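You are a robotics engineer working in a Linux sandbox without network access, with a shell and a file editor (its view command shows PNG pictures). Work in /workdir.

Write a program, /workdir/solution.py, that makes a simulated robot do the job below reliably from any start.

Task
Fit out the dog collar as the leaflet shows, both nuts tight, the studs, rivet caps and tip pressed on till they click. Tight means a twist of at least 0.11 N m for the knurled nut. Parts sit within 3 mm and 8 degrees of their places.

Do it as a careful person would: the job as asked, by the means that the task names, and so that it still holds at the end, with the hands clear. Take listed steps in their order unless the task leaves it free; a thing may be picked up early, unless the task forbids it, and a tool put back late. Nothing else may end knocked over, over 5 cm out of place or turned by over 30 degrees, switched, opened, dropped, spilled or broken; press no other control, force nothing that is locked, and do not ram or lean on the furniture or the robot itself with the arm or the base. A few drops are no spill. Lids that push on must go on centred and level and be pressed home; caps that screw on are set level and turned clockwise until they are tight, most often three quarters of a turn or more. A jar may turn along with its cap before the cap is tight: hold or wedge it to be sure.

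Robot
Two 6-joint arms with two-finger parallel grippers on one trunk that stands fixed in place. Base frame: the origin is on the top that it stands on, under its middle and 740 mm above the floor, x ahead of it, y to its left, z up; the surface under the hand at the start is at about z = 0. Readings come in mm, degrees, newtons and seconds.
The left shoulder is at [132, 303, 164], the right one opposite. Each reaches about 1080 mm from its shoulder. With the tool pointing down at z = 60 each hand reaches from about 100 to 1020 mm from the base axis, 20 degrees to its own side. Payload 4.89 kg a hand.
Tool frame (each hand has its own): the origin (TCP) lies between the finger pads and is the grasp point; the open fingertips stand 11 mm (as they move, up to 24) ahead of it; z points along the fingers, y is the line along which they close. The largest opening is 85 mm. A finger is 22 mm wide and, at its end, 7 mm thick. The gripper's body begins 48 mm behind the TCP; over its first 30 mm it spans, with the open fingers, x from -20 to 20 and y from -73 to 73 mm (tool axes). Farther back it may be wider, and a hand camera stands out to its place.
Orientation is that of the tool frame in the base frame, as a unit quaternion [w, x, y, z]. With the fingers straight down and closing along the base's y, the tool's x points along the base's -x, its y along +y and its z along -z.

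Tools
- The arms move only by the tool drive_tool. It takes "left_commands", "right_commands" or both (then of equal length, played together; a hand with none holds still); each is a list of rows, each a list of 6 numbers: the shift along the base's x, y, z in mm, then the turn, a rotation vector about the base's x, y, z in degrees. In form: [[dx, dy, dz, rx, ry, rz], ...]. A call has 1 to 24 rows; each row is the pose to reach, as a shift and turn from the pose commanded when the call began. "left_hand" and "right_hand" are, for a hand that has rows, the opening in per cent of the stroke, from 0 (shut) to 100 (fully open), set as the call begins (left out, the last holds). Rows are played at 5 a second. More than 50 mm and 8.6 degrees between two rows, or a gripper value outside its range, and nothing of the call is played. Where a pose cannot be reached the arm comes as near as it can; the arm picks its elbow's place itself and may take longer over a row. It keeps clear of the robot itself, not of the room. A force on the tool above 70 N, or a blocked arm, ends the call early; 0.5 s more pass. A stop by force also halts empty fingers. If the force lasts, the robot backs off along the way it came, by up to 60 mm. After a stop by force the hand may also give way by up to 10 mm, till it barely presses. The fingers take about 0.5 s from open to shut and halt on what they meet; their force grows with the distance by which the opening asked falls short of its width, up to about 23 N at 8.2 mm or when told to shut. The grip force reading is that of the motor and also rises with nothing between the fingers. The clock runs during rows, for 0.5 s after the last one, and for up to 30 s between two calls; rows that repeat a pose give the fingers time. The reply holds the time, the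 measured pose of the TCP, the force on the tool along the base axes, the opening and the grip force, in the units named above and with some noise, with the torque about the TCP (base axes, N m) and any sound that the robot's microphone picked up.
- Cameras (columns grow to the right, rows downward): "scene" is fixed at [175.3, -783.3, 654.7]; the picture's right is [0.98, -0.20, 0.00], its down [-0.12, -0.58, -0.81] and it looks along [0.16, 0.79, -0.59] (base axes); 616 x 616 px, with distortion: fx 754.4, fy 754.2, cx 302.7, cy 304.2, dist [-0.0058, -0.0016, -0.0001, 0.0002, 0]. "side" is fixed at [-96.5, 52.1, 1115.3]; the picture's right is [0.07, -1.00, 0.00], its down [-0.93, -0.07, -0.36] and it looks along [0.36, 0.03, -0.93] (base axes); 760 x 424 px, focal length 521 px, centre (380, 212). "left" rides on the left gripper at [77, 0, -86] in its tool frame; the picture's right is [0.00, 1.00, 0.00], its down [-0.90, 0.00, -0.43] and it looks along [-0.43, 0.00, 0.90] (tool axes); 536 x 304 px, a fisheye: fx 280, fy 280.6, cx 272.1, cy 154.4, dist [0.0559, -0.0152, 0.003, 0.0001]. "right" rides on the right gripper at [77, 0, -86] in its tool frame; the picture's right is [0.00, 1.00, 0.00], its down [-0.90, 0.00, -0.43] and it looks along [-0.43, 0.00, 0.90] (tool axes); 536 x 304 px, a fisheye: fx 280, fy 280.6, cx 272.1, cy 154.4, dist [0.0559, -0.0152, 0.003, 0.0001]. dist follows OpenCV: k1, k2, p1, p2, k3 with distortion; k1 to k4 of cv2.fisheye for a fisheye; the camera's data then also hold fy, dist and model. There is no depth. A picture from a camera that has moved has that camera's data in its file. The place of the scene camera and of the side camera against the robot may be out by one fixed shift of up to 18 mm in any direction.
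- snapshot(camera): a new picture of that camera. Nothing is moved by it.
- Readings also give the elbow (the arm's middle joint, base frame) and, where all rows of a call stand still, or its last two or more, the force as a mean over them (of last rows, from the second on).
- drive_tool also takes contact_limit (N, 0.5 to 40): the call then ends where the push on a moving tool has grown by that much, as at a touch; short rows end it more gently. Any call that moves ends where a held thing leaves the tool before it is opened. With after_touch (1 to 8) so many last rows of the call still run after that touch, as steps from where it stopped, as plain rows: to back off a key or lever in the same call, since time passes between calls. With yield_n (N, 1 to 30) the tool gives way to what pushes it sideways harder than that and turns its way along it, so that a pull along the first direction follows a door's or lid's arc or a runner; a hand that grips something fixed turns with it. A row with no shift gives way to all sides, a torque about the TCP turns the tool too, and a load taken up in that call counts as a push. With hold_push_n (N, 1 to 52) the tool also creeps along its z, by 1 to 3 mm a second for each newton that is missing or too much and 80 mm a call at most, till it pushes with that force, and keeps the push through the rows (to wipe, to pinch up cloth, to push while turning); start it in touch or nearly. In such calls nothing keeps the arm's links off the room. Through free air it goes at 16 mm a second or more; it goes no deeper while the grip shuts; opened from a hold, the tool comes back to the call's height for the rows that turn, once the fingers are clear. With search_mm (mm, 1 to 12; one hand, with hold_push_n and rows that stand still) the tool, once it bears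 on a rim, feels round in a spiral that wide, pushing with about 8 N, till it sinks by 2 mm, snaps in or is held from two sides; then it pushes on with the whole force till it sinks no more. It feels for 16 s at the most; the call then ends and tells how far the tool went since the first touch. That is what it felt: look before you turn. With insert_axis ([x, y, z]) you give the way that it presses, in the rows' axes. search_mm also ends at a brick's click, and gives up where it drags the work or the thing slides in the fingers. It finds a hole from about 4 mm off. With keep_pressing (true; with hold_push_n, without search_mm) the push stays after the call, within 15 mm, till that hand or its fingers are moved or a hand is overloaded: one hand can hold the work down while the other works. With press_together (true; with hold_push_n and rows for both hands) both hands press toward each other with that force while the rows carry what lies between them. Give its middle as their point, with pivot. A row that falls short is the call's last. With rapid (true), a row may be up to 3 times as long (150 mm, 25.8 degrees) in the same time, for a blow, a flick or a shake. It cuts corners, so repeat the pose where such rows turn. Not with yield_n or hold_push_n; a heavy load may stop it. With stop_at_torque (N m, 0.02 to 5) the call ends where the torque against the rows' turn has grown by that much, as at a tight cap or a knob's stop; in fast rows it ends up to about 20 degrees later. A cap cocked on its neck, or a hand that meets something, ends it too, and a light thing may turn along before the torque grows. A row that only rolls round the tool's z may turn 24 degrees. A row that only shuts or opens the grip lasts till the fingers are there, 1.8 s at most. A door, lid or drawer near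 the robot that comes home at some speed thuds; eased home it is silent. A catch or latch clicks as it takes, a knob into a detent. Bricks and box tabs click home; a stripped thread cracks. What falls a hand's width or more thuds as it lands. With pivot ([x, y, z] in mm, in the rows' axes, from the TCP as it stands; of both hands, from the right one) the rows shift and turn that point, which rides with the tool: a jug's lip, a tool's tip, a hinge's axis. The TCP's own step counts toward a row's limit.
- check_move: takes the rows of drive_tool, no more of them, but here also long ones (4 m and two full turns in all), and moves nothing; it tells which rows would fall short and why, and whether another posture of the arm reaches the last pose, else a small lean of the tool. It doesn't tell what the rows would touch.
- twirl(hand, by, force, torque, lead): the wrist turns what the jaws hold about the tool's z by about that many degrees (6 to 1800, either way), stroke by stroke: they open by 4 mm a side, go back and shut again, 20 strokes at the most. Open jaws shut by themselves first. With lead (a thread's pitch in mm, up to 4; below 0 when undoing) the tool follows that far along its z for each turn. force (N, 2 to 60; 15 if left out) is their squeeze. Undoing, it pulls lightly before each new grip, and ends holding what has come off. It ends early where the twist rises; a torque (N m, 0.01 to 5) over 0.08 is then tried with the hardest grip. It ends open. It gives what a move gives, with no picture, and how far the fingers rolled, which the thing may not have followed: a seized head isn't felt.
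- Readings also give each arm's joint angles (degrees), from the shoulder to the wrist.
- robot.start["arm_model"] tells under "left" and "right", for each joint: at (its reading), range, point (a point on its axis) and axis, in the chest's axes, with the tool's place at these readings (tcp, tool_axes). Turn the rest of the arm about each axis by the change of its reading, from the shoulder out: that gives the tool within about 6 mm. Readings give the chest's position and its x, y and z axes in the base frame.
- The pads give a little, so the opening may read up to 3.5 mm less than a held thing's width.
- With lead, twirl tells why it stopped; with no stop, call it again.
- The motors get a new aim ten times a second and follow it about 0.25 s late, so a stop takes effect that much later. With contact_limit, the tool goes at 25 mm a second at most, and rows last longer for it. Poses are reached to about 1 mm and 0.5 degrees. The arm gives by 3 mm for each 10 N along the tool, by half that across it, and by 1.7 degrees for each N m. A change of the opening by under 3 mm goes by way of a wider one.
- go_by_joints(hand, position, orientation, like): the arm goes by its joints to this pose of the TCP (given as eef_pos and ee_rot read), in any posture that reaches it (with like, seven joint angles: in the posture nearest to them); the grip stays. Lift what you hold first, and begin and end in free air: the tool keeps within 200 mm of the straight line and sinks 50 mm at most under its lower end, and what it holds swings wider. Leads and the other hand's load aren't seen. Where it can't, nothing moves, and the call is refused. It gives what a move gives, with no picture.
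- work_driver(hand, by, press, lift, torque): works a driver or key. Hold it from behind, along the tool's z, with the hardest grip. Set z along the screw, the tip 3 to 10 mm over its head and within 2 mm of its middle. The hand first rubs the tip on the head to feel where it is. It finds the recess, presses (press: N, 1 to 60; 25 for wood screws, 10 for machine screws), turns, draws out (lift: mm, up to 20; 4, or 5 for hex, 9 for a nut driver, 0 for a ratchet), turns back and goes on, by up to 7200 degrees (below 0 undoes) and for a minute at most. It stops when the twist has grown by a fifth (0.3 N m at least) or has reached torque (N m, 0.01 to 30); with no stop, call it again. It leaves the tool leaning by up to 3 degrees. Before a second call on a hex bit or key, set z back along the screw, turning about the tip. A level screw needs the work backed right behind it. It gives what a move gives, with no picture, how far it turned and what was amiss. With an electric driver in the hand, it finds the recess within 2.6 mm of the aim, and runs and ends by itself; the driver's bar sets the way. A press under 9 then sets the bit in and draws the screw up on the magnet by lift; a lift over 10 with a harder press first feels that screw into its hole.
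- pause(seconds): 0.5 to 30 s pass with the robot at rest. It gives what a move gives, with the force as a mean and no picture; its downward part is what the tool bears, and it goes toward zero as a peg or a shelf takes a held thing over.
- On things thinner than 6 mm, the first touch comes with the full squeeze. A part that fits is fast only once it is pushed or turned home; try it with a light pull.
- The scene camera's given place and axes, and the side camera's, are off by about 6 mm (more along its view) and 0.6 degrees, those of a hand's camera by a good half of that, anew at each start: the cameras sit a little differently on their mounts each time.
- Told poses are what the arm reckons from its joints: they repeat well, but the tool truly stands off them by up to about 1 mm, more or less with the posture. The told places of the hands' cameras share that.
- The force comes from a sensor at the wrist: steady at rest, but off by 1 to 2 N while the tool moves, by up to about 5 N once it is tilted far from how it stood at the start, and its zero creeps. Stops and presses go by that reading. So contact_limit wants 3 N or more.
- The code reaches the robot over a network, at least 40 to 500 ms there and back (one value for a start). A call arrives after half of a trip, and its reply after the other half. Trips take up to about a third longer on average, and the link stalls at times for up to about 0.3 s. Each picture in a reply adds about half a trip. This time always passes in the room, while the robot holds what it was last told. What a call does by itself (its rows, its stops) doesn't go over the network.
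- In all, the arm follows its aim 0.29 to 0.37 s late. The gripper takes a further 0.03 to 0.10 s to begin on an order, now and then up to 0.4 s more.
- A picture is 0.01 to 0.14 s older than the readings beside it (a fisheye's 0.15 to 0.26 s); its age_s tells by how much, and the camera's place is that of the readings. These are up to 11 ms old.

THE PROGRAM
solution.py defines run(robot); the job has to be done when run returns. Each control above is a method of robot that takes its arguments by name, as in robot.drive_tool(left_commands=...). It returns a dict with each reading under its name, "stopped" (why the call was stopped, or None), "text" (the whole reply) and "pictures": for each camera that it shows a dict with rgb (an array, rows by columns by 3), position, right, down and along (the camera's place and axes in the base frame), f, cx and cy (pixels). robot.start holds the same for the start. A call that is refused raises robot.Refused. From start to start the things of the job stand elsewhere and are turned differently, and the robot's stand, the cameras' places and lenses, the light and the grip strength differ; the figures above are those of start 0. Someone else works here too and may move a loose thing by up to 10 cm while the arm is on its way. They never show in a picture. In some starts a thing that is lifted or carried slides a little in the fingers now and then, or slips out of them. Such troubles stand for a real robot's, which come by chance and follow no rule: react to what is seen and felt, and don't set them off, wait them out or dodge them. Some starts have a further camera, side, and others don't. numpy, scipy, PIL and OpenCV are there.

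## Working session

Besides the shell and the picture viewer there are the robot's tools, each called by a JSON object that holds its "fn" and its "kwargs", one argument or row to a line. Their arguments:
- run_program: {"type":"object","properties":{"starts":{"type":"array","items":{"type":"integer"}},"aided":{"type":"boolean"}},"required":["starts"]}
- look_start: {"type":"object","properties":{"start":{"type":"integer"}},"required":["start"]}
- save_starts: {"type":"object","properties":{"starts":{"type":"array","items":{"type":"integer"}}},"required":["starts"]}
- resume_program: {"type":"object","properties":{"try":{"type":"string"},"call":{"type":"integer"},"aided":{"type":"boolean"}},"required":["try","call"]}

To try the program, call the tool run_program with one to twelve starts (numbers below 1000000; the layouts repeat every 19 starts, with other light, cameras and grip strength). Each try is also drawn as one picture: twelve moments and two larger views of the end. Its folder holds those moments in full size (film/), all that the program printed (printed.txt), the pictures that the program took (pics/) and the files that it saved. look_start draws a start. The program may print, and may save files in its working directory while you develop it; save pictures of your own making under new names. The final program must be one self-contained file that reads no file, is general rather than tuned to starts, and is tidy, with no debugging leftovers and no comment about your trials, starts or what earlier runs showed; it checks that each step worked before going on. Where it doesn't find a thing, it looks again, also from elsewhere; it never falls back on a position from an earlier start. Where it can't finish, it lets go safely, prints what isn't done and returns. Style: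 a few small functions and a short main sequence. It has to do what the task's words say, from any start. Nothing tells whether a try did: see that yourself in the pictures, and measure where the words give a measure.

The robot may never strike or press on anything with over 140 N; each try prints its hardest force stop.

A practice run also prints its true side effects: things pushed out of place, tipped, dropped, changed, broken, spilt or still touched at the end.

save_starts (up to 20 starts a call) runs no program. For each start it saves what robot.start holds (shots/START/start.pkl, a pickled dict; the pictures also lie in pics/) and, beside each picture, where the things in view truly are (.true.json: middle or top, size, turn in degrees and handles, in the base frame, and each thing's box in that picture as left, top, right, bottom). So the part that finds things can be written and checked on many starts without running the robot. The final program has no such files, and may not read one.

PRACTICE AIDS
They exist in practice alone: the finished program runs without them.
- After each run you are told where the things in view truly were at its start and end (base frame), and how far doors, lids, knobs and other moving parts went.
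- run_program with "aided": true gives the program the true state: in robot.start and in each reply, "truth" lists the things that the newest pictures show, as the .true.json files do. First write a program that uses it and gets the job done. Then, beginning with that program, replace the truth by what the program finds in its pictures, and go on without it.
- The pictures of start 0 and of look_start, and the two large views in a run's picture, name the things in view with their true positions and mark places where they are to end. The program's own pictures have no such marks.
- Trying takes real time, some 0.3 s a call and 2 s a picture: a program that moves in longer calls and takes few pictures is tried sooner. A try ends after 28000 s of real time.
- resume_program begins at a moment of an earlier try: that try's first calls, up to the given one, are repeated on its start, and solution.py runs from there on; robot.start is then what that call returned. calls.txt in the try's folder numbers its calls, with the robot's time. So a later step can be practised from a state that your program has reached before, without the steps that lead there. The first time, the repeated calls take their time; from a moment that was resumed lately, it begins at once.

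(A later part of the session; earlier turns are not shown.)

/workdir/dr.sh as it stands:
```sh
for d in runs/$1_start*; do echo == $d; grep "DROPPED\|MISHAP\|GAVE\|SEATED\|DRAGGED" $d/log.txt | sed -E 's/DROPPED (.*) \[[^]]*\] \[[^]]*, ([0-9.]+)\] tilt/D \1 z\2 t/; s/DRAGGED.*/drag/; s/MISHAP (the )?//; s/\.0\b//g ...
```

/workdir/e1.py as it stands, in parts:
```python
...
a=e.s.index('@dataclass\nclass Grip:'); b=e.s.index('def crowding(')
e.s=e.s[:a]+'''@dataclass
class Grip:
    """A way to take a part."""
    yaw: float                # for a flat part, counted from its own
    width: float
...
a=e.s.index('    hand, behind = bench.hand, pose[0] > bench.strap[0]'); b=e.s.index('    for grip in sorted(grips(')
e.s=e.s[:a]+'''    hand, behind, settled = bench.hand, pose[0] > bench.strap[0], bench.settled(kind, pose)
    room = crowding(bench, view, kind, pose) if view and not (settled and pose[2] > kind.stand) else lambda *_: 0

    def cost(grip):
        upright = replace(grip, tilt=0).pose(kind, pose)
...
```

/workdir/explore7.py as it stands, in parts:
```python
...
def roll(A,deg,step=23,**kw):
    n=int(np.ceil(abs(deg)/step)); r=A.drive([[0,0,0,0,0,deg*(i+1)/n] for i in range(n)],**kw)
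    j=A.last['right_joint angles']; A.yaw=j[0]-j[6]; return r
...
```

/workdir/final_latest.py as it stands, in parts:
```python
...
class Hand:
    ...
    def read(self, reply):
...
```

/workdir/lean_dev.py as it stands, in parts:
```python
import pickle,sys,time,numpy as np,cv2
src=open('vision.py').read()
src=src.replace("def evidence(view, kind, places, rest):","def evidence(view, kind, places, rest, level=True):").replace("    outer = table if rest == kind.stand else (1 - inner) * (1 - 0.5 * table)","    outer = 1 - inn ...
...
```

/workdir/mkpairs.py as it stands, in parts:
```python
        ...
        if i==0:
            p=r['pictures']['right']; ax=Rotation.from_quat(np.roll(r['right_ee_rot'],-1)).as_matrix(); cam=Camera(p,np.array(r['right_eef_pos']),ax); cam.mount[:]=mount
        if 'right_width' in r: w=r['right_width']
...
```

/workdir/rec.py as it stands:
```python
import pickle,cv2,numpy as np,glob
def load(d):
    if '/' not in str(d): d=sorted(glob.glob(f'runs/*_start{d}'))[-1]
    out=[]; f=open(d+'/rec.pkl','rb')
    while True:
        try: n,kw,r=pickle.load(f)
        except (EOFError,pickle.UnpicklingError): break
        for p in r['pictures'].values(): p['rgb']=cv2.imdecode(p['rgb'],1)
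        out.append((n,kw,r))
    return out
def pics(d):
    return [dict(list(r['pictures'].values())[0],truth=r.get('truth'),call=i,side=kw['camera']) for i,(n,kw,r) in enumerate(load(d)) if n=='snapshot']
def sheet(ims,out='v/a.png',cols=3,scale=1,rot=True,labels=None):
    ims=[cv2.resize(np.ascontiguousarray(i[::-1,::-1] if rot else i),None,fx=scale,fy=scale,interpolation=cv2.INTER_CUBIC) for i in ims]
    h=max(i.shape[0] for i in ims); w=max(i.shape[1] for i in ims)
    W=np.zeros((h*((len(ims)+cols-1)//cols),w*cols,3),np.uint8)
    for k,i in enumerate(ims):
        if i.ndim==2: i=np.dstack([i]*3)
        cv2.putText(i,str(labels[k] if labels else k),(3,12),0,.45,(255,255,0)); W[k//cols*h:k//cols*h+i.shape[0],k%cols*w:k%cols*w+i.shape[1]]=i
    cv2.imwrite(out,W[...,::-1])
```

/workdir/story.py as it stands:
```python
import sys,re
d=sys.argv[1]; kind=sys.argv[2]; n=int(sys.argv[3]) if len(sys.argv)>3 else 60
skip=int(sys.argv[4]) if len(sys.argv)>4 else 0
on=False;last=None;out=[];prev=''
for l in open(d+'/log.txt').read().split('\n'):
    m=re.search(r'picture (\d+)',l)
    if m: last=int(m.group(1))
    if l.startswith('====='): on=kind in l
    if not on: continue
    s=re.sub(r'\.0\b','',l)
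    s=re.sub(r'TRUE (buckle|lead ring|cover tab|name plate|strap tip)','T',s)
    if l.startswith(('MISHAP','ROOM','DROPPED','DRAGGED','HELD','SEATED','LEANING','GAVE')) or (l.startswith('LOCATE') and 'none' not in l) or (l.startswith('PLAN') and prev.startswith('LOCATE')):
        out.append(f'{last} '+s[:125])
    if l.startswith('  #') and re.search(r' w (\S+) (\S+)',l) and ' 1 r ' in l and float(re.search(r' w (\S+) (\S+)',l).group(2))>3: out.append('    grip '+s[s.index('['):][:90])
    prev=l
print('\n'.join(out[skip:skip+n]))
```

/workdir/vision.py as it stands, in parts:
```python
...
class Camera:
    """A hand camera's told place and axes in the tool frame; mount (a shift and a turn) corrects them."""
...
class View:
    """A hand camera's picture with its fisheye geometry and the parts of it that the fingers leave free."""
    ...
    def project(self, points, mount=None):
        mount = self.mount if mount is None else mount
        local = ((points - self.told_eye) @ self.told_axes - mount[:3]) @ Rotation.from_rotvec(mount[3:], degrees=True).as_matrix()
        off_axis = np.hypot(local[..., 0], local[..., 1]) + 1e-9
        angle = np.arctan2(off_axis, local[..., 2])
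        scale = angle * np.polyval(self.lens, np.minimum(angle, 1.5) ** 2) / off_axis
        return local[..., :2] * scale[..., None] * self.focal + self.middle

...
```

{"fn": "run_program", "kwargs": {
  "starts": [210,211,212,236,241,246,228,238],
  "aided": true
}}

```text
start 210: the program ran to its end; ended at 1073 s after 524 calls; force stops 0; side effects: none; picture: runs/035_start210/film.png
truly, at the start (base frame, mm): buckle middle [178.0, 252.0, 16.0], turned -83.0 degrees; lead ring middle [185.0, 188.0, 16.0], turned -83.0 degrees; cover tab middle [222.0, 114.0, 16.0], turned -83.0 degrees; name plate middle [167.0, 107.0, 15.0], turned -83.0 degrees; knurled nut middle [409.0, 20.0, 5.0], turned -71.0 degrees; rivet cap middle [467.0, 152.0, 5.0], turned 19.0 degrees; knurled nut middle [280.0, 38.0, 5.0], turned -177.0 degrees; rivet cap middle [434.0, 192.0, 5.0], turned 159.0 degrees; stone stud middle [277.0, -6.0, 7.0], turned 71.0 degrees; cone stud middle [183.0, -62.0, 9.0], turned 38.0 degrees; stone stud middle [227.0, -139.0, 7.0], turned -173.0 degrees; stone stud middle [467.0, 19.0, 7.0], turned 36.0 degrees; cone stud middle [152.0, -292.0, 9.0], turned -23.0 degrees; stone stud middle [397.0, -81.0, 7.0], turned 162.0 degrees; strap tip middle [262.0, -320.0, 5.0], turned 1.0 degrees; leaflet middle [533.0, -274.0, 133.0], turned -89.0 degrees
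truly, at the end (base frame, mm): buckle middle [346.0, 289.0, 20.0], turned -90.0 degrees; lead ring middle [345.0, 179.0, 20.0], turned -90.0 degrees; cover tab middle [345.0, 234.0, 25.0], turned -90.0 degrees; name plate middle [181.0, -34.0, 2.0], turned 5.0 degrees; knurled nut middle [409.0, 20.0, 5.0], turned -71.0 degrees; rivet cap middle [467.0, 152.0, 5.0], turned 19.0 degrees; knurled nut middle [280.0, 38.0, 5.0], turned -177.0 degrees; rivet cap middle [434.0, 192.0, 5.0], turned 159.0 degrees; stone stud middle [277.0, -6.0, 7.0], turned 71.0 degrees; cone stud middle [183.0, -62.0, 9.0], turned 38.0 degrees; stone stud middle [227.0, -139.0, 7.0], turned -173.0 degrees; stone stud middle [467.0, 19.0, 7.0], turned 36.0 degrees; cone stud middle [152.0, -292.0, 9.0], turned -23.0 degrees; stone stud middle [397.0, -81.0, 7.0], turned 162.0 degrees; strap tip middle [262.0, -320.0, 5.0], turned 1.0 degrees; collar strap middle [345.0, 48.0, 22.0], turned -90.0 degrees
GAVE UP name plate the name plate could not be fitted
Stopped: the name plate could not be fitted. Not fitted: name plate, strap tip
real 882 from 08:20:04

start 211: the program ran to its end; ended at 914 s after 545 calls; force stops 0; side effects: none; picture: runs/035_start211/film.png
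truly, at the start (base frame, mm): buckle middle [280.0, 205.0, 16.0], turned -105.0 degrees; lead ring middle [263.0, 143.0, 16.0], turned -105.0 degrees; cover tab middle [269.0, 61.0, 16.0], turned -105.0 degrees; name plate middle [215.0, 75.0, 15.0], turned -105.0 degrees; knurled nut middle [516.0, 44.0, 5.0], turned 174.0 degrees; rivet cap middle [495.0, -77.0, 5.0], turned 171.0 degrees; knurled nut middle [311.0, -66.0, 5.0], turned 137.0 degrees; rivet cap middle [317.0, -139.0, 5.0], turned -93.0 degrees; stone stud middle [497.0, -10.0, 7.0], turned 116.0 degrees; cone stud middle [255.0, -124.0, 9.0], turned 169.0 degrees; stone stud middle [296.0, -430.0, 7.0], turned -58.0 degrees; stone stud middle [220.0, -31.0, 7.0], turned 95.0 degrees; cone stud middle [253.0, -55.0, 9.0], turned -44.0 degrees; stone stud middle [171.0, -360.0, 7.0], turned 15.0 degrees; strap tip middle [323.0, -37.0, 5.0], turned -149.0 degrees; leaflet middle [567.0, -381.0, 133.0], turned -89.0 degrees
truly, at the end (base frame, mm): buckle middle [395.0, 188.0, 20.0], turned -90.0 degrees; lead ring middle [396.0, 78.0, 20.0], turned -90.0 degrees; cover tab middle [396.0, 132.0, 25.0], turned -91.0 degrees; name plate middle [395.0, -80.0, 19.0], turned -90.0 degrees; knurled nut middle [516.0, 44.0, 5.0], turned 174.0 degrees; rivet cap middle [495.0, -77.0, 5.0], turned 171.0 degrees; knurled nut middle [310.0, -67.0, 5.0], turned 136.0 degrees; rivet cap middle [317.0, -139.0, 5.0], turned -93.0 degrees; stone stud middle [497.0, -10.0, 7.0], turned 116.0 degrees; cone stud middle [255.0, -124.0, 9.0], turned 169.0 degrees; stone stud middle [296.0, -430.0, 7.0], turned -58.0 degrees; stone stud middle [220.0, -31.0, 7.0], turned 95.0 degrees; cone stud middle [250.0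, -56.0, 9.0], turned -42.0 degrees; stone stud middle [171.0, -360.0, 7.0], turned 15.0 degrees; strap tip middle [394.0, -304.0, 19.0], turned -90.0 degrees; collar strap middle [395.0, -53.0, 22.0], turned -90.0 degrees
real 830 from 08:20:30

start 212: the program ran to its end; ended at 1551 s after 888 calls; force stops 2, the hardest at 70 N; side effects: none; picture: runs/035_start212/film.png
truly, at the start (base frame, mm): buckle middle [275.0, 302.0, 16.0], turned -90.0 degrees; lead ring middle [275.0, 238.0, 16.0], turned -90.0 degrees; cover tab middle [303.0, 160.0, 16.0], turned -90.0 degrees; name plate middle [247.0, 160.0, 15.0], turned -90.0 degrees; knurled nut middle [472.0, 63.0, 5.0], turned -121.0 degrees; rivet cap middle [112.0, -34.0, 5.0], turned -141.0 degrees; knurled nut middle [310.0, 52.0, 5.0], turned -92.0 degrees; rivet cap middle [169.0, 354.0, 5.0], turned -133.0 degrees; stone stud middle [273.0, -139.0, 7.0], turned 95.0 degrees; cone stud middle [340.0, -336.0, 9.0], turned 19.0 degrees; stone stud middle [487.0, -2.0, 7.0], turned -14.0 degrees; stone stud middle [449.0, -25.0, 7.0], turned -78.0 degrees; cone stud middle [184.0, 64.0, 9.0], turned -71.0 degrees; stone stud middle [219.0, 74.0, 7.0], turned -28.0 degrees; strap tip middle [174.0, -238.0, 5.0], turned 64.0 degrees; leaflet middle [581.0, -283.0, 133.0], turned -83.0 degrees
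truly, at the end (base frame, mm): buckle middle [395.0, 288.0, 20.0], turned -90.0 degrees; lead ring middle [395.0, 179.0, 20.0], turned -90.0 degrees; cover tab middle [395.0, 232.0, 25.0], turned -90.0 degrees; name plate middle [395.0, 19.0, 19.0], turned 90.0 degrees; knurled nut middle [472.0, 63.0, 5.0], turned -121.0 degrees; rivet cap middle [112.0, -34.0, 5.0], turned -141.0 degrees; knurled nut middle [310.0, 52.0, 5.0], turned -92.0 degrees; rivet cap middle [169.0, 354.0, 5.0], turned -133.0 degrees; stone stud middle [273.0, -139.0, 7.0], turned 95.0 degrees; cone stud middle [340.0, -336.0, 9.0], turned 19.0 degrees; stone stud middle [487.0, -2.0, 7.0], turned -14.0 degrees; stone stud middle [449.0, -25.0, 7.0], turned -78.0 degrees; cone stud middle [184.0, 64.0, 9.0], turned -71.0 degrees; stone stud middle [219.0, 74.0, 7.0], turned -28.0 degrees; strap tip middle [394.0, -211.0, 23.0], turned -48.0 degrees; collar strap middle [395.0, 47.0, 22.0], turned -90.0 degrees
GAVE UP strap tip the strap tip could not be fitted
Stopped: the strap tip could not be fitted. Not fitted: strap tip
real 1361 from 08:20:05

start 236: the program ran to its end; ended at 2615 s after 1331 calls; force stops 0; side effects: none; picture: runs/035_start236/film.png
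truly, at the start (base frame, mm): buckle middle [183.0, 302.0, 16.0], turned -90.0 degrees; lead ring middle [183.0, 238.0, 16.0], turned -90.0 degrees; cover tab middle [210.0, 160.0, 16.0], turned -90.0 degrees; name plate middle [154.0, 161.0, 15.0], turned -90.0 degrees; knurled nut middle [220.0, 367.0, 5.0], turned -38.0 degrees; rivet cap middle [365.0, 103.0, 5.0], turned 110.0 degrees; knurled nut middle [393.0, 292.0, 5.0], turned -156.0 degrees; stone stud middle [397.0, -10.0, 7.0], turned 165.0 degrees; cone stud middle [405.0, 181.0, 9.0], turned -179.0 degrees; stone stud middle [124.0, 61.0, 7.0], turned 85.0 degrees; stone stud middle [80.0, 104.0, 7.0], turned 78.0 degrees; cone stud middle [116.0, -90.0, 9.0], turned 59.0 degrees; stone stud middle [172.0, -159.0, 7.0], turned -164.0 degrees; strap tip middle [416.0, 11.0, 5.0], turned 36.0 degrees; pattern card middle [494.0, 620.0, 76.0], turned -90.0 degrees; letter n type middle [340.0, 510.0, 13.0], turned -94.0 degrees
truly, at the end (base frame, mm): buckle middle [295.0, 287.0, 20.0], turned 90.0 degrees; lead ring middle [295.0, 178.0, 20.0], turned -90.0 degrees; cover tab middle [295.0, 232.0, 25.0], turned -91.0 degrees; name plate middle [154.0, 160.0, 15.0], turned -90.0 degrees; knurled nut middle [220.0, 367.0, 5.0], turned -38.0 degrees; rivet cap middle [365.0, 103.0, 5.0], turned 110.0 degrees; knurled nut middle [393.0, 292.0, 5.0], turned -156.0 degrees; rivet cap middle [49.0, 220.0, 5.0], turned -55.0 degrees; stone stud middle [397.0, -10.0, 7.0], turned 165.0 degrees; cone stud middle [405.0, 181.0, 9.0], turned -179.0 degrees; stone stud middle [124.0, 61.0, 7.0], turned 85.0 degrees; stone stud middle [80.0, 104.0, 7.0], turned 78.0 degrees; cone stud middle [116.0, -90.0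, 9.0], turned 59.0 degrees; stone stud middle [172.0, -159.0, 7.0], turned -164.0 degrees; strap tip middle [416.0, 11.0, 5.0], turned 36.0 degrees; collar strap middle [295.0, 47.0, 22.0], turned -90.0 degrees
GAVE UP cover tab the cover tab could not be fitted
Stopped: the cover tab could not be fitted. Not fitted: cover tab, name plate, strap tip
real 2471 from 08:20:29

start 241: the program ran to its end; ended at 2132 s after 1041 calls; force stops 2, the hardest at 70 N; side effects: none; picture: runs/035_start241/film.png
truly, at the start (base frame, mm): buckle middle [161.0, 285.0, 16.0], turned -95.0 degrees; lead ring middle [155.0, 221.0, 16.0], turned -95.0 degrees; cover tab middle [176.0, 141.0, 16.0], turned -95.0 degrees; name plate middle [120.0, 147.0, 15.0], turned -95.0 degrees; knurled nut middle [353.0, 84.0, 5.0], turned 143.0 degrees; rivet cap middle [392.0, 293.0, 5.0], turned -87.0 degrees; knurled nut middle [382.0, 202.0, 5.0], turned -7.0 degrees; rivet cap middle [227.0, 408.0, 5.0], turned -75.0 degrees; stone stud middle [83.0, -19.0, 7.0], turned 144.0 degrees; cone stud middle [403.0, 36.0, 9.0], turned 9.0 degrees; stone stud middle [183.0, -84.0, 7.0], turned -31.0 degrees; stone stud middle [403.0, 112.0, 7.0], turned -126.0 degrees; cone stud middle [59.0, 147.0, 9.0], turned -114.0 degrees; stone stud middle [166.0, 29.0, 7.0], turned 41.0 degrees; strap tip middle [190.0, -24.0, 5.0], turned -20.0 degrees; letter n type middle [340.0, 510.0, 13.0], turned -94.0 degrees
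truly, at the end (base frame, mm): buckle middle [296.0, 289.0, 20.0], turned 90.0 degrees; lead ring middle [296.0, 179.0, 20.0], turned -89.0 degrees; cover tab middle [295.0, 232.0, 25.0], turned -90.0 degrees; name plate middle [296.0, 20.0, 19.0], turned -90.0 degrees; knurled nut middle [353.0, 84.0, 5.0], turned 143.0 degrees; rivet cap middle [392.0, 293.0, 5.0], turned -87.0 degrees; knurled nut middle [382.0, 202.0, 5.0], turned -7.0 degrees; rivet cap middle [227.0, 408.0, 5.0], turned -75.0 degrees; stone stud middle [83.0, -19.0, 7.0], turned 144.0 degrees; cone stud middle [403.0, 36.0, 9.0], turned 9.0 degrees; stone stud middle [183.0, -84.0, 7.0], turned -31.0 degrees; stone stud middle [403.0, 112.0, 7.0], turned -126.0 degrees; cone stud middle [59.0, 147.0, 9.0], turned -114.0 degrees; stone stud middle [166.0, 29.0, 7.0], turned 41.0 degrees; strap tip middle [203.0, -150.0, 6.0], turned -179.0 degrees; collar strap middle [295.0, 48.0, 22.0], turned -90.0 degrees
GAVE UP strap tip the strap tip could not be fitted
Stopped: the strap tip could not be fitted. Not fitted: strap tip
real 1629 from 08:20:27

start 246: the program ran to its end; ended at 957 s after 579 calls; force stops 2, the hardest at 70 N; side effects: none; picture: runs/035_start246/film.png
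truly, at the start (base frame, mm): buckle middle [185.0, 363.0, 16.0], turned -97.0 degrees; lead ring middle [178.0, 299.0, 16.0], turned -97.0 degrees; cover tab middle [197.0, 219.0, 16.0], turned -97.0 degrees; name plate middle [141.0, 225.0, 15.0], turned -97.0 degrees; knurled nut middle [80.0, 234.0, 5.0], turned 26.0 degrees; rivet cap middle [191.0, 58.0, 5.0], turned -169.0 degrees; knurled nut middle [147.0, 132.0, 5.0], turned 22.0 degrees; rivet cap middle [73.0, 135.0, 5.0], turned 49.0 degrees; stone stud middle [414.0, 118.0, 7.0], turned -10.0 degrees; cone stud middle [223.0, -327.0, 9.0], turned -80.0 degrees; stone stud middle [219.0, 10.0, 7.0], turned 155.0 degrees; stone stud middle [257.0, -283.0, 7.0], turned -56.0 degrees; cone stud middle [198.0, -100.0, 9.0], turned 54.0 degrees; stone stud middle [112.0, -183.0, 7.0], turned 101.0 degrees; strap tip middle [164.0, 16.0, 5.0], turned 93.0 degrees; leaflet middle [518.0, -184.0, 133.0], turned -90.0 degrees
truly, at the end (base frame, mm): buckle middle [296.0, 340.0, 20.0], turned 89.0 degrees; lead ring middle [296.0, 229.0, 20.0], turned -90.0 degrees; cover tab middle [296.0, 284.0, 25.0], turned -90.0 degrees; name plate middle [295.0, 71.0, 19.0], turned -90.0 degrees; knurled nut middle [80.0, 234.0, 5.0], turned 26.0 degrees; rivet cap middle [191.0, 58.0, 5.0], turned -169.0 degrees; knurled nut middle [147.0, 132.0, 5.0], turned 22.0 degrees; rivet cap middle [73.0, 135.0, 5.0], turned 49.0 degrees; stone stud middle [414.0, 118.0, 7.0], turned -10.0 degrees; cone stud middle [223.0, -327.0, 9.0], turned -80.0 degrees; stone stud middle [219.0, 10.0, 7.0], turned 155.0 degrees; stone stud middle [257.0, -283.0, 7.0], turned -56.0 degrees; cone stud middle [186.0, -113.0, 9.0],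 turned 44.0 degrees; stone stud middle [112.0, -183.0, 7.0], turned 101.0 degrees; strap tip middle [293.0, -161.0, 22.0], turned -92.0 degrees; collar strap middle [295.0, 98.0, 22.0], turned -90.0 degrees
GAVE UP strap tip the strap tip could not be fitted
Stopped: the strap tip could not be fitted. Not fitted: strap tip
real 816 from 08:20:04

start 228: the program ran to its end; ended at 1243 s after 641 calls; force stops 0; side effects: none; picture: runs/035_start228/film.png
truly, at the start (base frame, mm): buckle middle [201.0, 323.0, 16.0], turned -85.0 degrees; lead ring middle [206.0, 259.0, 16.0], turned -85.0 degrees; cover tab middle [241.0, 184.0, 16.0], turned -85.0 degrees; name plate middle [186.0, 179.0, 15.0], turned -85.0 degrees; knurled nut middle [276.0, 66.0, 5.0], turned 92.0 degrees; rivet cap middle [260.0, 30.0, 5.0], turned 140.0 degrees; knurled nut middle [432.0, 84.0, 5.0], turned 30.0 degrees; rivet cap middle [53.0, 77.0, 5.0], turned -59.0 degrees; stone stud middle [200.0, -2.0, 7.0], turned 117.0 degrees; cone stud middle [407.0, 168.0, 9.0], turned -3.0 degrees; stone stud middle [221.0, -41.0, 7.0], turned 162.0 degrees; stone stud middle [461.0, 14.0, 7.0], turned 129.0 degrees; cone stud middle [418.0, 0.0, 9.0], turned 152.0 degrees; stone stud middle [161.0, -303.0, 7.0], turned -46.0 degrees; strap tip middle [248.0, -104.0, 5.0], turned -149.0 degrees; leaflet middle [557.0, -232.0, 133.0], turned -92.0 degrees
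truly, at the end (base frame, mm): buckle middle [345.0, 289.0, 20.0], turned -90.0 degrees; lead ring middle [344.0, 178.0, 20.0], turned -90.0 degrees; cover tab middle [345.0, 232.0, 25.0], turned 90.0 degrees; name plate middle [345.0, 19.0, 19.0], turned 90.0 degrees; knurled nut middle [274.0, 58.0, 5.0], turned 106.0 degrees; rivet cap middle [260.0, 30.0, 5.0], turned 140.0 degrees; knurled nut middle [432.0, 84.0, 5.0], turned 30.0 degrees; rivet cap middle [53.0, 77.0, 5.0], turned -59.0 degrees; stone stud middle [200.0, -2.0, 7.0], turned 117.0 degrees; cone stud middle [407.0, 168.0, 9.0], turned -3.0 degrees; stone stud middle [221.0, -41.0, 7.0], turned 162.0 degrees; stone stud middle [461.0, 14.0, 7.0], turned 129.0 degrees; cone stud middle [418.0, 0.0, 9.0], turned 152.0 degrees; stone stud middle [161.0, -303.0, 7.0], turned -46.0 degrees; strap tip middle [346.0, -204.0, 19.0], turned -90.0 degrees; collar strap middle [345.0, 47.0, 22.0], turned -90.0 degrees
real 1055 from 08:20:30

start 238: the program ran to its end; ended at 794 s after 383 calls; force stops 0; side effects: none; picture: runs/035_start238/film.png
truly, at the start (base frame, mm): buckle middle [244.0, 197.0, 16.0], turned -77.0 degrees; lead ring middle [258.0, 135.0, 16.0], turned -77.0 degrees; cover tab middle [303.0, 65.0, 16.0], turned -77.0 degrees; name plate middle [248.0, 53.0, 15.0], turned -77.0 degrees; knurled nut middle [446.0, 282.0, 5.0], turned -27.0 degrees; rivet cap middle [509.0, -55.0, 5.0], turned 30.0 degrees; knurled nut middle [471.0, -62.0, 5.0], turned 64.0 degrees; rivet cap middle [301.0, -197.0, 5.0], turned -62.0 degrees; stone stud middle [333.0, -93.0, 7.0], turned -73.0 degrees; cone stud middle [302.0, -151.0, 9.0], turned -7.0 degrees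; stone stud middle [126.0, -162.0, 7.0], turned -140.0 degrees; stone stud middle [142.0, 97.0, 7.0], turned -41.0 degrees; cone stud middle [257.0, -254.0, 9.0], turned 59.0 degrees; stone stud middle [161.0, -96.0, 7.0], turned 159.0 degrees; strap tip middle [274.0, -51.0, 5.0], turned 138.0 degrees; pattern card middle [634.0, 64.0, 76.0], turned -93.0 degrees
truly, at the end (base frame, mm): buckle middle [395.0, 188.0, 20.0], turned -90.0 degrees; lead ring middle [391.0, 78.0, 20.0], turned -92.0 degrees; cover tab middle [395.0, 132.0, 25.0], turned -90.0 degrees; name plate middle [394.0, -81.0, 19.0], turned -90.0 degrees; knurled nut middle [446.0, 282.0, 5.0], turned -27.0 degrees; rivet cap middle [509.0, -55.0, 5.0], turned 30.0 degrees; knurled nut middle [471.0, -62.0, 5.0], turned 64.0 degrees; rivet cap middle [301.0, -197.0, 5.0], turned -62.0 degrees; stone stud middle [333.0, -93.0, 7.0], turned -73.0 degrees; cone stud middle [302.0, -151.0, 9.0], turned -7.0 degrees; stone stud middle [126.0, -162.0, 7.0], turned -140.0 degrees; stone stud middle [142.0, 97.0, 7.0], turned -41.0 degrees; cone stud middle [257.0, -254.0, 9.0], turned 59.0 degrees; stone stud middle [161.0, -96.0, 7.0], turned 159.0 degrees; strap tip middle [394.0, -305.0, 19.0], turned -91.0 degrees; collar strap middle [395.0, -53.0, 22.0], turned -90.0 degrees
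real 672 from 08:20:04
```

```bash
cd /workdir; sh dr.sh 035 2>&1 | cut -c1-150 | grep -v "^$"
```

```text
== runs/035_start210
D buckle z20 t 10 uv [-240, -22];miss
  D buckle z3 t 180 uv [-252, -83];SLIP
  D buckle z3 t 180 uv [-252, -84];SEAT;SLIP
  D lead ring z16 t 0 uv [-140, -161]
  D lead ring z7 t 12 uv [-140, -106];SEAT;SEAT
  D name plate z12 t 27 uv [-56, -166];drag;miss;drag;miss;drag;miss;drag;miss;drag;miss;drag;miss;GAVE UP;
== runs/035_start211
D buckle z14 t 17 uv [-252, -100]
  D buckle z3 t 0 uv [-310, -75];SEAT
  D lead ring z14 t 17 uv [-186, -118]
  D lead ring z6 t 10 uv [-168, -78];miss;SEAT
  D cover tab z6 t 13 uv [-132, -91];drag;miss
  D cover tab z8 t 10 uv [-41, -125];SEAT
  D name plate z9 t 162 uv [4, -68]
  D name plate z8 t 171 uv [31, -112];miss;SEAT;SEAT;
== runs/035_start212
D buckle z12 t 12 uv [-248, -92];miss;SLIP
  D buckle z19 t 0 uv [-124, -151];SEAT
  D lead ring z8 t 0 uv [-174, -76]
  D lead ring z3 t 0 uv [-116, -202];miss;SEAT;SEAT;SLIP
  D name plate z7 t 0 uv [-73, -119]
  D name plate z16 t 165 uv [26, -29];drag;miss;drag;miss;drag;miss;SEAT
  D strap tip z6 t 180 uv [328, -242];miss;noon;slid;slid;SEAT;miss;miss;GAVE UP;
== runs/035_start228
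D buckle z14 t 18 uv [-273, -130]
  D buckle z11 t 18 uv [-140, -66];SEAT
  D lead ring z3 t 0 uv [-202, -61];SLIP
  D lead ring z3 t 0 uv [-27, -103]
  D lead ring z17 t 12 uv [-107, -28];SEAT;drag;miss;drag;miss;SEAT
  D name plate z8 t 9 uv [-39, -81]
  D name plate z19 t 0 uv [30, 0];SEAT
  D strap tip z5 t 11 uv [156, -102];SLIP
  D strap tip z5 t 11 uv [155, -100];SEAT;
== runs/035_start236
D buckle z14 t 17 uv [-253, -97];miss
  D buckle z17 t 7 uv [-71, -53];SEAT
  D lead ring z15 t 17 uv [-164, -40];miss
  D lead ring z20 t 0 uv [-129, 0];SEAT
  D cover tab z25 t 0 uv [-183, 0];no cover tab was found;no cover tab was found;no cover tab was found;no cover tab was found;no cover tab was found;
== runs/035_start238
SEAT;SEAT
  D cover tab z9 t 158 uv [-135, -54];drag;miss;drag;miss;miss;drag;miss;drag;miss;drag;miss;drag;miss;drag;miss;drag;miss;SEAT;SEAT;SEAT;
== runs/035_start241
D buckle z12 t 13 uv [-234, -111];miss;SLIP
  D buckle z9 t 20 uv [-29, -57];miss;SEAT
  D lead ring z21 t 22 uv [-135, -20];miss;SEAT
  D cover tab z3 t 0 uv [-109, -66];drag;miss
  D cover tab z3 t 0 uv [-19, -64];drag;miss;SEAT
  D name plate z5 t 18 uv [-96, -93];drag;miss;drag;miss;drag;miss;SEAT
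  D strap tip z13 t 20 uv [95, -43]
  D strap tip z6 t 180 uv [90, -110];slid;miss;GAVE UP;
== runs/035_start246
SLIP
  D buckle z3 t 0 uv [-23, -76]
  D buckle z15 t 16 uv [-244, -39];miss;SEAT
  D lead ring z12 t 13 uv [-200, -91];SLIP
  D lead ring z11 t 10 uv [-127, -59];SEAT;SEAT;SEAT
  D strap tip z18 t 16 uv [249, -27];miss;miss;SEAT;miss;GAVE UP;
```

```bash
cd /workdir && sed -i "s/(l.startswith('PLAN') and prev.startswith('LOCATE'))/(l.startswith('PLAN') and prev.startswith(('LOCATE','LEANING')))/" story.py && python3 story.py runs/035_start210 "name plate" 48 3 | cut -c1-175
```

```text
    grip [167.3, 108.2, 36.4] -83 F [0.4, 0, 3.2] Mz 0.02 w 24.1 23.4 
81 MISHAP slipped on purpose
82 DROPPED name plate [181.7, 107.4, 71.5] [180, 106, 12] tilt 27 uv [-56, -166]
93 LEANING name plate 0.45 [179.01, 106.8, 8.52, 96.38, -0.28, 26.46] T [180, 106, 12] yaw -84 tilt 27 [5, 19]
93 PLAN [178.65, 106.76, 26.34, 96.38, 0] w24 a0 t0 cost 188.12
    grip [179.1, 106.9, 59.6] 97 F [-0.3, -0.3, 0.4] Mz 0.03 w 0 18.7 
93 DRAGGED [179.01, 106.8, 8.52, 96.38, -0.28, 26.46] [188.79, 19.34] [188.63, 19.34, 61.5, 96.38, 0]
93 MISHAP the name plate was missed
95 LEANING name plate 0.91 [196.02, 45.35, 3.68, -83.14, 1.06, 2.37] T [195, 45, 7] yaw -83 tilt 0 [5, 8]
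95 PLAN [196.05, 45.37, 26.27, -83.14, 0] w24 a0 t0 cost 178.25
    grip [196.4, 45.5, 59.8] -83 F [0, -0.3, 0.2] Mz 0.03 w 0 18.8 
95 DRAGGED [196.02, 45.35, 3.68, -83.14, 1.06, 2.37] [199.84, 13.58] [199.64, 13.5, 56.56, -83.14, 0]
95 MISHAP the name plate was missed
97 LEANING name plate 0.92 [204.22, 29.91, 4.43, 98.13, -1.3, -6.96] T [203, 30, 7] yaw -81 tilt 0 [5, 8]
97 PLAN [209.12, -3.71, 25.29, -81.87, 0] w24 a34 t0 cost 109.58
    grip [209.3, -3.6, 28.9] -82 F [-0.5, -0.6, 2.6] Mz 0.03 w 24.1 23.8 
97 ROOM 65.97 [210, -4, 0, -180, 0]
99 LEANING name plate 0.84 [209.91, -1.71, 3.1, -179.09, -3.07, -6.45] T [210, -2, 5] yaw 1 tilt 13 [0, 10]
99 PLAN [175.92, -2.16, 26.66, 0.91, 0] w24 a-34 t0 cost 114.9
    grip [209.9, -2.2, 60.3] 1 F [-0.1, -0.6, 0.6] Mz 0.03 w 0 19.4 
99 DRAGGED [209.91, -1.71, 3.1, -179.09, -3.07, -6.45] [177.91, -2.22] [177.78, -2.2, 53.67, 0.91, 0]
99 MISHAP the name plate was missed
101 LEANING name plate 0.69 [207.76, -18.32, -0.91, -170.14, -9.23, 4.71] T [210, -18, 2] yaw 9 tilt 0 [0, 3]
101 PLAN [174.58, -24.15, 26.67, 9.86, 0] w24 a-34 t0 cost 66.31
    grip [207.6, -18.5, 59.8] 10 F [-0.3, -0.2, 0.3] Mz 0.03 w 0 19.1 
101 DRAGGED [207.76, -18.32, -0.91, -170.14, -9.23, 4.71] [176.23, -23.8] [176.17, -23.82, 50.3, 9.86, 0]
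101 MISHAP the name plate was missed
103 LEANING name plate 0.84 [194.97, -21.1, -1.04, -173.54, -0.06, 2.87] T [194, -21, 2] yaw 7 tilt 0 [0, 3]
103 PLAN [194.97, -21.1, 24.18, 6.46, 0] w24 a0 t0 cost 52.11
    grip [194.7, -21.5, 59.9] 7 F [0.1, -0.1, 0.4] Mz 0.03 w 0 19.8 
103 DRAGGED [194.97, -21.1, 0, -173.54, 0] [163.17, -24.7] [177.36, -24.03, 51.83, 6.46, 0]
103 MISHAP the name plate was missed
105 LEANING name plate 0.7 [186.39, -21.25, -0.18, -173.24, -1.43, 3.66] T [186, -21, 2] yaw 7 tilt 0 [0, 3]
105 PLAN [186.39, -21.25, 24.18, 6.76, 0] w24 a0 t0 cost 51.24
    grip [186.7, -21.5, 59.4] 7 F [-0.1, -0.3, 0.3] Mz 0.03 w 0 19.4 
105 DRAGGED [186.39, -21.25, 0, -173.24, 0] [154.61, -25.02] [170.73, -23.27, 51.96, 6.76, 0]
105 MISHAP the name plate was missed
107 LEANING name plate 0.71 [179.11, -21.37, -1.55, -173.09, -2.08, 3.14] T [178, -22, 2] yaw 7 tilt 0 [0, 3]
107 PLAN [146.56, -25.31, 26.82, 6.91, 15] w24 a-34 t15 cost 66.28
    grip [147.4, -25, 26.2] 8 F [0.3, -0.5, 3.8] Mz 0.04 w 23.8 24.4 
107 ROOM 92.39 [182, -34, 0, -180, 0]
109 LEANING name plate 0.91 [182.6, -33.52, -0.09, 179.22, -0.27, 4.86] T [182, -34, 2] yaw -1 tilt 0 [0, 3]
109 PLAN [165.6, -33.29, 24.18, -0.78, 0] w24 a-17 t0 cost 17.22
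110 LOCATE name plate 0.86 [182.52, -33.31, 0, 179.35, 0] T [182, -34, 2] yaw -1 tilt 0 [0, 3]
    grip [165.3, -32.9, 24.2] 0 F [-0.7, -0.9, 3.1] Mz 0.01 w 24.1 23.5 
110 ROOM 92.39 [182, -34, 0, -180, 0]
112 LEANING name plate 0.91 [182.44, -33.82, -0.51, 179.45, -0.15, 6.02] T [182, -34, 2] yaw 0 tilt 0 [0, 3]
112 PLAN [165.44, -33.66, 24.18, -0.55, 0] w24 a-17 t0 cost 18.75
```

```bash
cd /workdir && for p in 93 95 99 103; do awk -v p="picture $p\$" '$0~p{f=1} f{print; n++} n>9{exit}' runs/035_start210/log.txt | grep -v LEANING | cut -c1-150 | sed 's/\.0\b//g' | sed -n 3,8p; echo; done; python3 - <<'E'
from rec import *
P=pics('runs/035_start210')
sheet([P[i]['rgb'] for i in (92,94,98,102,104,110)],cols=3,scale=.95,rot=False)
E
```

```text
  #321 687.9 4 r [179, 107, 121.6] 97 F [0.4, -0.8, 0.7] Mz 0.03 w 33.1 0.1 
  #322 691.9 15 r [178.8, 106.5, 54.7] 97 F [-0.5, -0.6, 0.4] Mz 0.03 w 33.1 0 
  #323 694.4 11 r [179, 107.2, 36.1] 97 F [0.7, -0.1, 1.5] Mz 0.01 w 33.1 0.1 stopped in row 8 (right hand): the force on the tool changed by as muc
  #324 695.7 1 r [179.4, 107.2, 37.6] 97 F [0.5, -0.6, 3.6] Mz 0.04 w 10.1 0.2 
  #325 697.1 1 r [178.1, 106.5, 36.3] 97 F [0.4, -0.3, 0.2] Mz 0.04 w 33.1 0 
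  #326 699.1 5 r [179, 106.9, 58] 97 F [0.2, -0.1, -0.1] Mz 0.01 w 33.1 0.1 

  #340 731.9 3 r [195.7, 44.8, 120.5] -83 F [0.2, -0.6, 0] Mz 0.03 w 32.8 0 
  #341 735.9 15 r [196.1, 45.6, 54.3] -83 F [0.3, -0.3, 1] Mz 0.04 w 32.8 0.1 
  #342 738.3 11 r [196.4, 46.2, 36.4] -83 F [0, -0.1, 1] Mz 0.02 w 32.8 0 stopped in row 8 (right hand): the force on the tool changed by as muc
  #343 739.6 1 r [196.1, 45.1, 37.3] -83 F [-0.4, -0.9, 3.6] Mz 0.04 w 10.1 0.6 
  #344 741 1 r [196.2, 45.4, 36.4] -83 F [0, -0.3, 0.8] Mz 0.03 w 33.1 0.1 
  #345 742.9 5 r [195.9, 45, 58.1] -83 F [0.2, -0.4, -0.1] Mz 0.01 w 33.1 0.1 

  #377 803.1 6 r [176, -2.4, 122] 1 F [0.8, -0.1, 0.1] Mz 0.02 w 33.1 0.1 
  #378 807.1 15 r [176.2, -2.3, 54.9] 1 F [-0.2, 0.1, 0.3] Mz 0.03 w 33.1 0.1 
  #379 809.5 11 r [176.2, -1.9, 36.1] 1 F [0.3, -0.4, 1.3] Mz 0.01 w 33.1 0.1 stopped in row 8 (right hand): the force on the tool changed by as much 
  #380 810.9 1 r [176.3, -2, 37.1] 1 F [-0.2, 1.9, 2.8] Mz 0.03 w 10.8 1 
  #381 812.3 1 r [176.1, -2.7, 36.2] 1 F [0.2, -0.6, 1.1] Mz 0.03 w 32.8 0.1 
  #382 814.2 5 r [176.2, -2.8, 57.8] 1 F [-0.3, -0.2, -0.1] Mz 0.01 w 32.8 0.1 

  #415 879.9 6 r [195.1, -21.7, 119.6] 7 F [0.5, -0.4, 0.7] Mz 0.03 w 32.8 0 
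  #416 883.9 15 r [195.5, -21.2, 52.3] 7 F [0.3, -0.6, 0.8] Mz 0.04 w 32.8 0.1 
  #417 886.6 11 r [194.9, -21.1, 27.5] 7 F [-0.3, 0.2, 0.8] Mz 0.02 w 32.8 0.1 stopped in row 9 (right hand): the force on the tool changed by as much
  #418 888 1 r [194.9, -21.1, 27.4] 7 F [-0.4, -0.4, 0.5] Mz 0.02 w 10.1 0 
  #419 889.4 1 r [194.9, -21.1, 27.4] 7 F [0.4, 0.1, 0.3] Mz 0.03 w 32.8 0.1 
  #420 891.3 5 r [194.6, -21.2, 49.9] 7 F [0.3, -0.2, -0.3] Mz 0 w 32.8 0.1 
```

View /workdir/v/a.png

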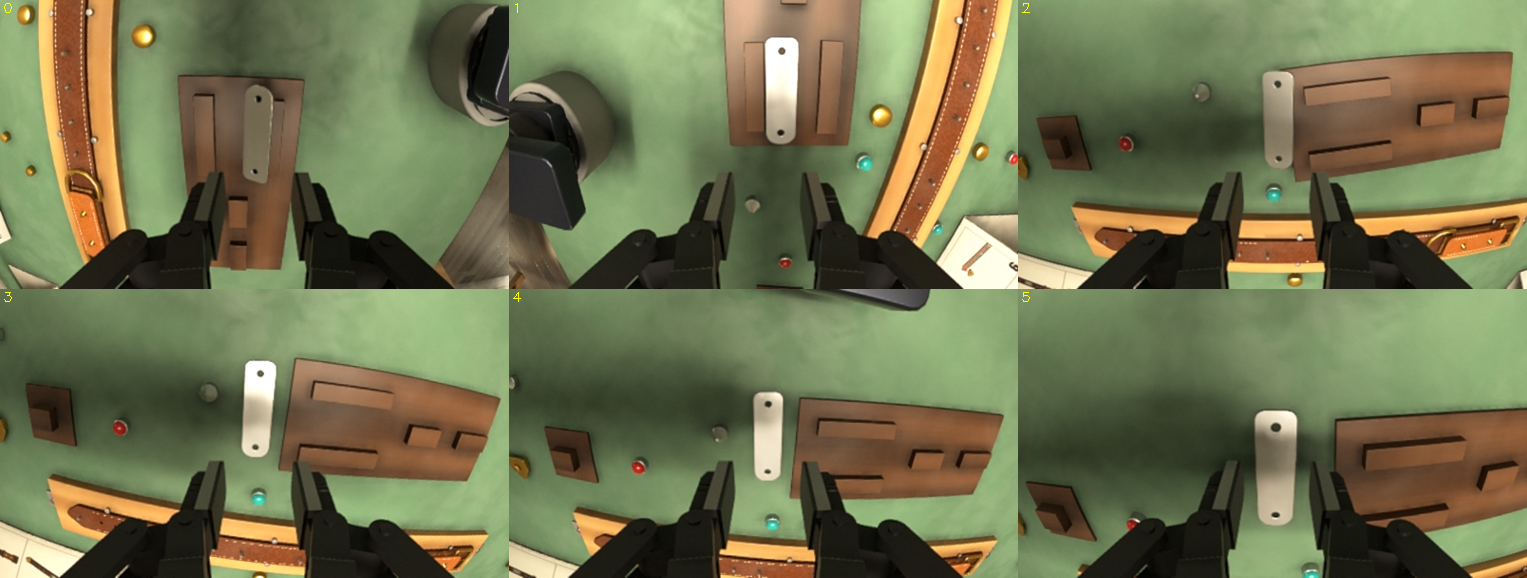

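```bash
cd /workdir && cat > tray.py <<'E'
import glob,pickle,sys,numpy as np
for d in sorted(glob.glob(f'runs/{sys.argv[1]}_*')):
    f=open(d+'/rec.pkl','rb'); seen={}; n=-1
    while True:
        try: name,kw,r=pickle.load(f)
        except Exception: break
        if name=='snapshot': n+=1
        for t in r.get('truth') or []:
            if 'rest' in t['name']:
                k=(t['name'],t['size'][0]>100 or t['size'][1]>100); v=(*t['centre'][:2],t['yaw'])
                L=seen.setdefault(k,[])
                if not L or np.abs(np.subtract(L[-1][1],v)).max()>3: L.append((n,v)); size=t['size']
    print(d[5:],{k[1]:[(n,*map(int,np.subtract(v,L[0][1]))) for n,v in L[1:]] for k,L in seen.items()})
print(seen.keys(),size)
E
python3 tray.py 035
```

```text
035_start210 {False: [], True: [(93, 5, 2, 1), (93, 8, -60, 0), (95, 15, -58, 3), (99, 13, -66, 2), (99, 13, -60, 2), (99, -2, -59, -2), (101, 0, -69, -2), (101, -1, -58, -2), (103, 1, -68, -2), (103, 0, -57, -2)]}
035_start211 {False: [], True: [(71, 5, -4, 2)]}
035_start212 {True: [], False: []}
035_start228 {False: [], True: [(82, 7, -1, 3), (89, 4, -5, 2)]}
035_start236 {False: [], True: []}
035_start238 {False: [], True: []}
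035_start241 {True: [(87, 6, -3, 3), (139, 2, -49, 0)], False: []}
035_start246 {True: [], False: []}
dict_keys([('parts rest', True), ('tip rest', False)]) [60.0, 60.0, 16.0]
```

```bash
cd /workdir && python3 story.py runs/035_start246 "strap tip" 30 3 | cut -c1-165; grep -n "70 N\|above" runs/035_start246/log.txt | cut -c1-200 | head -3; echo; python3 story.py runs/035_start236 "cover tab" 12 3 | cut -c1-165
```

```text
    grip [164.9, 11.2, 25.8] -87 F [0.1, -0.6, -0.4] Mz 0 w 38 24.6 
71 MISHAP slipped on purpose
72 DROPPED strap tip [267.9, -145.6, 72.1] [268, -149, 18] tilt 16 uv [249, -27]
75 LEANING strap tip 0.48 [267.33, -144.76, 13.62, -80.05, 4.62, 17.19] T [268, -149, 18] yaw -79 tilt 16 [6, 29]
75 PLAN [276.08, -142.32, 35.42, 9.95, 0] w42 a9 t0 cost 138.99
    grip [276.2, -142.1, 39.9] 10 F [-2.9, -2, 8.3] Mz -0.08 w 35.7 23.5 
75 ROOM 44 [210, -102, 4, -90, 11]
77 LEANING strap tip 0.74 [207.52, -102.02, 8.83, -111.08, 28.81, -27.9] T [208, -106, 11] yaw -115 tilt 46 [-11, 34]
77 PLAN [207.11, -101.12, 24.68, -111.08, 11] w38 a0 t0 cost 6.23
77 MISHAP the strap tip was missed
79 LEANING strap tip 0.44 [216.02, -111.14, -0.23, -8.64, 30.86, 13.65] T [208, -116, 13] yaw -114 tilt 90 [-13, 39]
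79 PLAN [215.37, -110.68, 24.68, -8.64, 11] w38 a0 t0 cost 5.68
    grip [215.4, -110.5, 24.2] -8 F [0, -0.3, 2.4] Mz 0.01 w 41.2 24.2 
79 ROOM 44 [210, -102, 4, 0, 11]
81 LEANING strap tip 0.69 [224.34, -109.22, 6.42, -148.2, -2.21, -1.32] T [221, -112, 6] yaw -146 tilt 180 [0, 12]
81 PLAN [224.84, -108.87, 26.58, 31.8, -11] w38 a0 t0 cost 3.21
    grip [224.4, -109.4, 24.2] 32 F [0.7, 0.2, -0.1] Mz 0.03 w 38 23.9 stops so far: 1, the hardest
81 MISHAP the strap tip was missed
83 LEANING strap tip 0.44 [224.18, -109.57, 6.51, -147.23, -1.03, 2.46] T [220, -112, 6] yaw -148 tilt 180 [0, 12]
83 PLAN [223.14, -108.13, 26.31, -27.23, -5.5] w42 a0 t0 cost 60.96
    grip [222.7, -107.5, 23.2] -27 F [-1.6, -1.2, 5.6] Mz 0 w 40.9 23.7 stops so far: 1, the hardes
83 ROOM 44 [210, -102, 4, -120, 11]
85 LEANING strap tip 0.88 [217.66, -99.73, 3.28, -117.07, 3.13, -7.44] T [216, -104, 6] yaw -118 tilt 180 [0, 12]
85 PLAN [217.82, -98.98, 24.68, 62.93, -11] w38 a0 t0 cost 7.88
    grip [217.9, -99.6, 24.3] 62 F [0.7, 0.3, 0.1] Mz 0.02 w 38 24.2 stops so far: 2, the hardest a
85 ROOM 44 [210, -100, 4, -180, 11]
87 LEANING strap tip 0.86 [208.81, -100.1, 4.12, 176.12, -9.37, 4.93] T [205, -99, 7] yaw 174 tilt 167 [-4, 19]
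87 PLAN [209.16, -100.26, 24.68, -3.88, -11] w38 a0 t0 cost 7.09
    grip [208.9, -99.5, 24.3] -4 F [-1.2, -1.3, 5.6] Mz 0.04 w 38.9 24.1 stops so far: 2, the harde
87 ROOM 46 [208, -100, 4, -180, 11]
493:  #432 694.6 1 r [224.4, -109.4, 24.2] 32 F [0.7, 0.2, -0.1] Mz 0.03 w 38.0 23.9 stops so far: 1, the hardest at 70 N / stopped in row 1 (right hand): the force on the tool passed its limit at 70 
494:  #433 695.4 4 r [224.5, -109.3, 24.2] 32 F [-0.2, 0.0, 0.7] Mz 0.03 w 38.0 24.8 stops so far: 1, the hardest at 70 N / stopped in row 1 (right hand): the force on the tool changed by as much as w
495:  #434 696.6 1 r [224.5, -109.3, 24.1] 32 F [-0.4, 0.0, 0.0] Mz 0.03 w 47.3 0.0 stops so far: 1, the hardest at 70 N

    grip [211.3, 160.4, 35.6] 89 F [0, 0, 0.7] Mz 0.01 w 30.8 30 
58 MISHAP slipped on purpose
59 DROPPED cover tab [295.2, 232.5, 64.2] [295, 232, 25] tilt 0 uv [-183, 0]
70 LEANING cover tab 0.15 [215.27, 199.62, 3.07, -90.05, 3.04, -3.13] TRUE none
72 LEANING cover tab 0.2 [205.51, 147.73, -12.69, 85.42, -11.22, -32.02] TRUE none
74 LEANING cover tab 0.16 [217.58, 157.44, 27.03, -89.81, 12.23, 39.94] TRUE none
76 LEANING cover tab 0.17 [212, 165.47, 38.82, -89.68, 17.53, -5.81] TRUE none
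78 LEANING cover tab 0.22 [206.2, 149.27, -7.13, 88.95, -11.41, -30.63] TRUE none
80 LEANING cover tab 0.25 [214.62, 149.93, -13.05, 89.06, -3.74, -65.22] TRUE none
82 LEANING cover tab 0.18 [217.78, 168.44, 28.29, -90.09, 7.96, 29.42] TRUE none
84 LEANING cover tab 0.21 [216.3, 149.76, -2.5, 90.41, -11.89, -1.39] TRUE none
95 LEANING cover tab 0.18 [218.79, 168.6, 26, -90.19, 7.37, 35.89] TRUE none
```

```bash
cd /workdir && cat > flips.py <<'E'
import glob,pickle,sys,numpy as np,cv2
exec(open('vision.py').read())
out=[]
for d in sorted(glob.glob('runs/03[135]_*')):
    f=open(d+'/rec.pkl','rb'); n=-1; done=set()
    while True:
        try: name,kw,r=pickle.load(f)
        except Exception: break
        if name=='start':
            p=r['pictures']['right']; ax=Rotation.from_quat(np.roll(r['right_ee_rot'],-1)).as_matrix(); cam=Camera(p,np.array(r['right_eef_pos']),ax)
        if name!='snapshot' or 'right' not in r['pictures']: continue
        n+=1; p=r['pictures']['right']
        for t in r.get('truth') or []:
            if t['name'] in ('cover tab','name plate','strap tip') and t['tilt']>40 and p['position'][2]<235:
                key=(t['name'],t['tilt']//20,p['position'][2]<175)
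                if key in done: continue
                v=View({**p,'rgb':cv2.imdecode(p['rgb'],1)},cam,40); c=v.project(np.array(t['centre'],float))
                if abs(c[0]-268)<60 and 60<c[1]<220:
                    done.add(key); s=int(9000/p['position'][2]*(1 if t['name']=='strap tip' else 2))
                    im=cv2.resize(cv2.getRectSubPix(v.rgb[:,:,::-1].copy(),(2*s,2*s),tuple(map(float,c))),(215,215),interpolation=cv2.INTER_CUBIC)
                    cv2.putText(im,f"{d[5:8]}_{d[14:]} p{n} t{t['tilt']}",(2,11),0,.4,(255,255,0)); out.append((t['name'],im))
ims=[i for _,i in sorted(out,key=lambda x:x[0])][:28]; ims+=[ims[0]*0]*(-len(ims)%7); print(len(out))
cv2.imwrite('v/a.png',np.vstack([np.hstack(ims[i:i+7]) for i in range(0,len(ims),7)]))
E
python3 flips.py
```

```text
40
```

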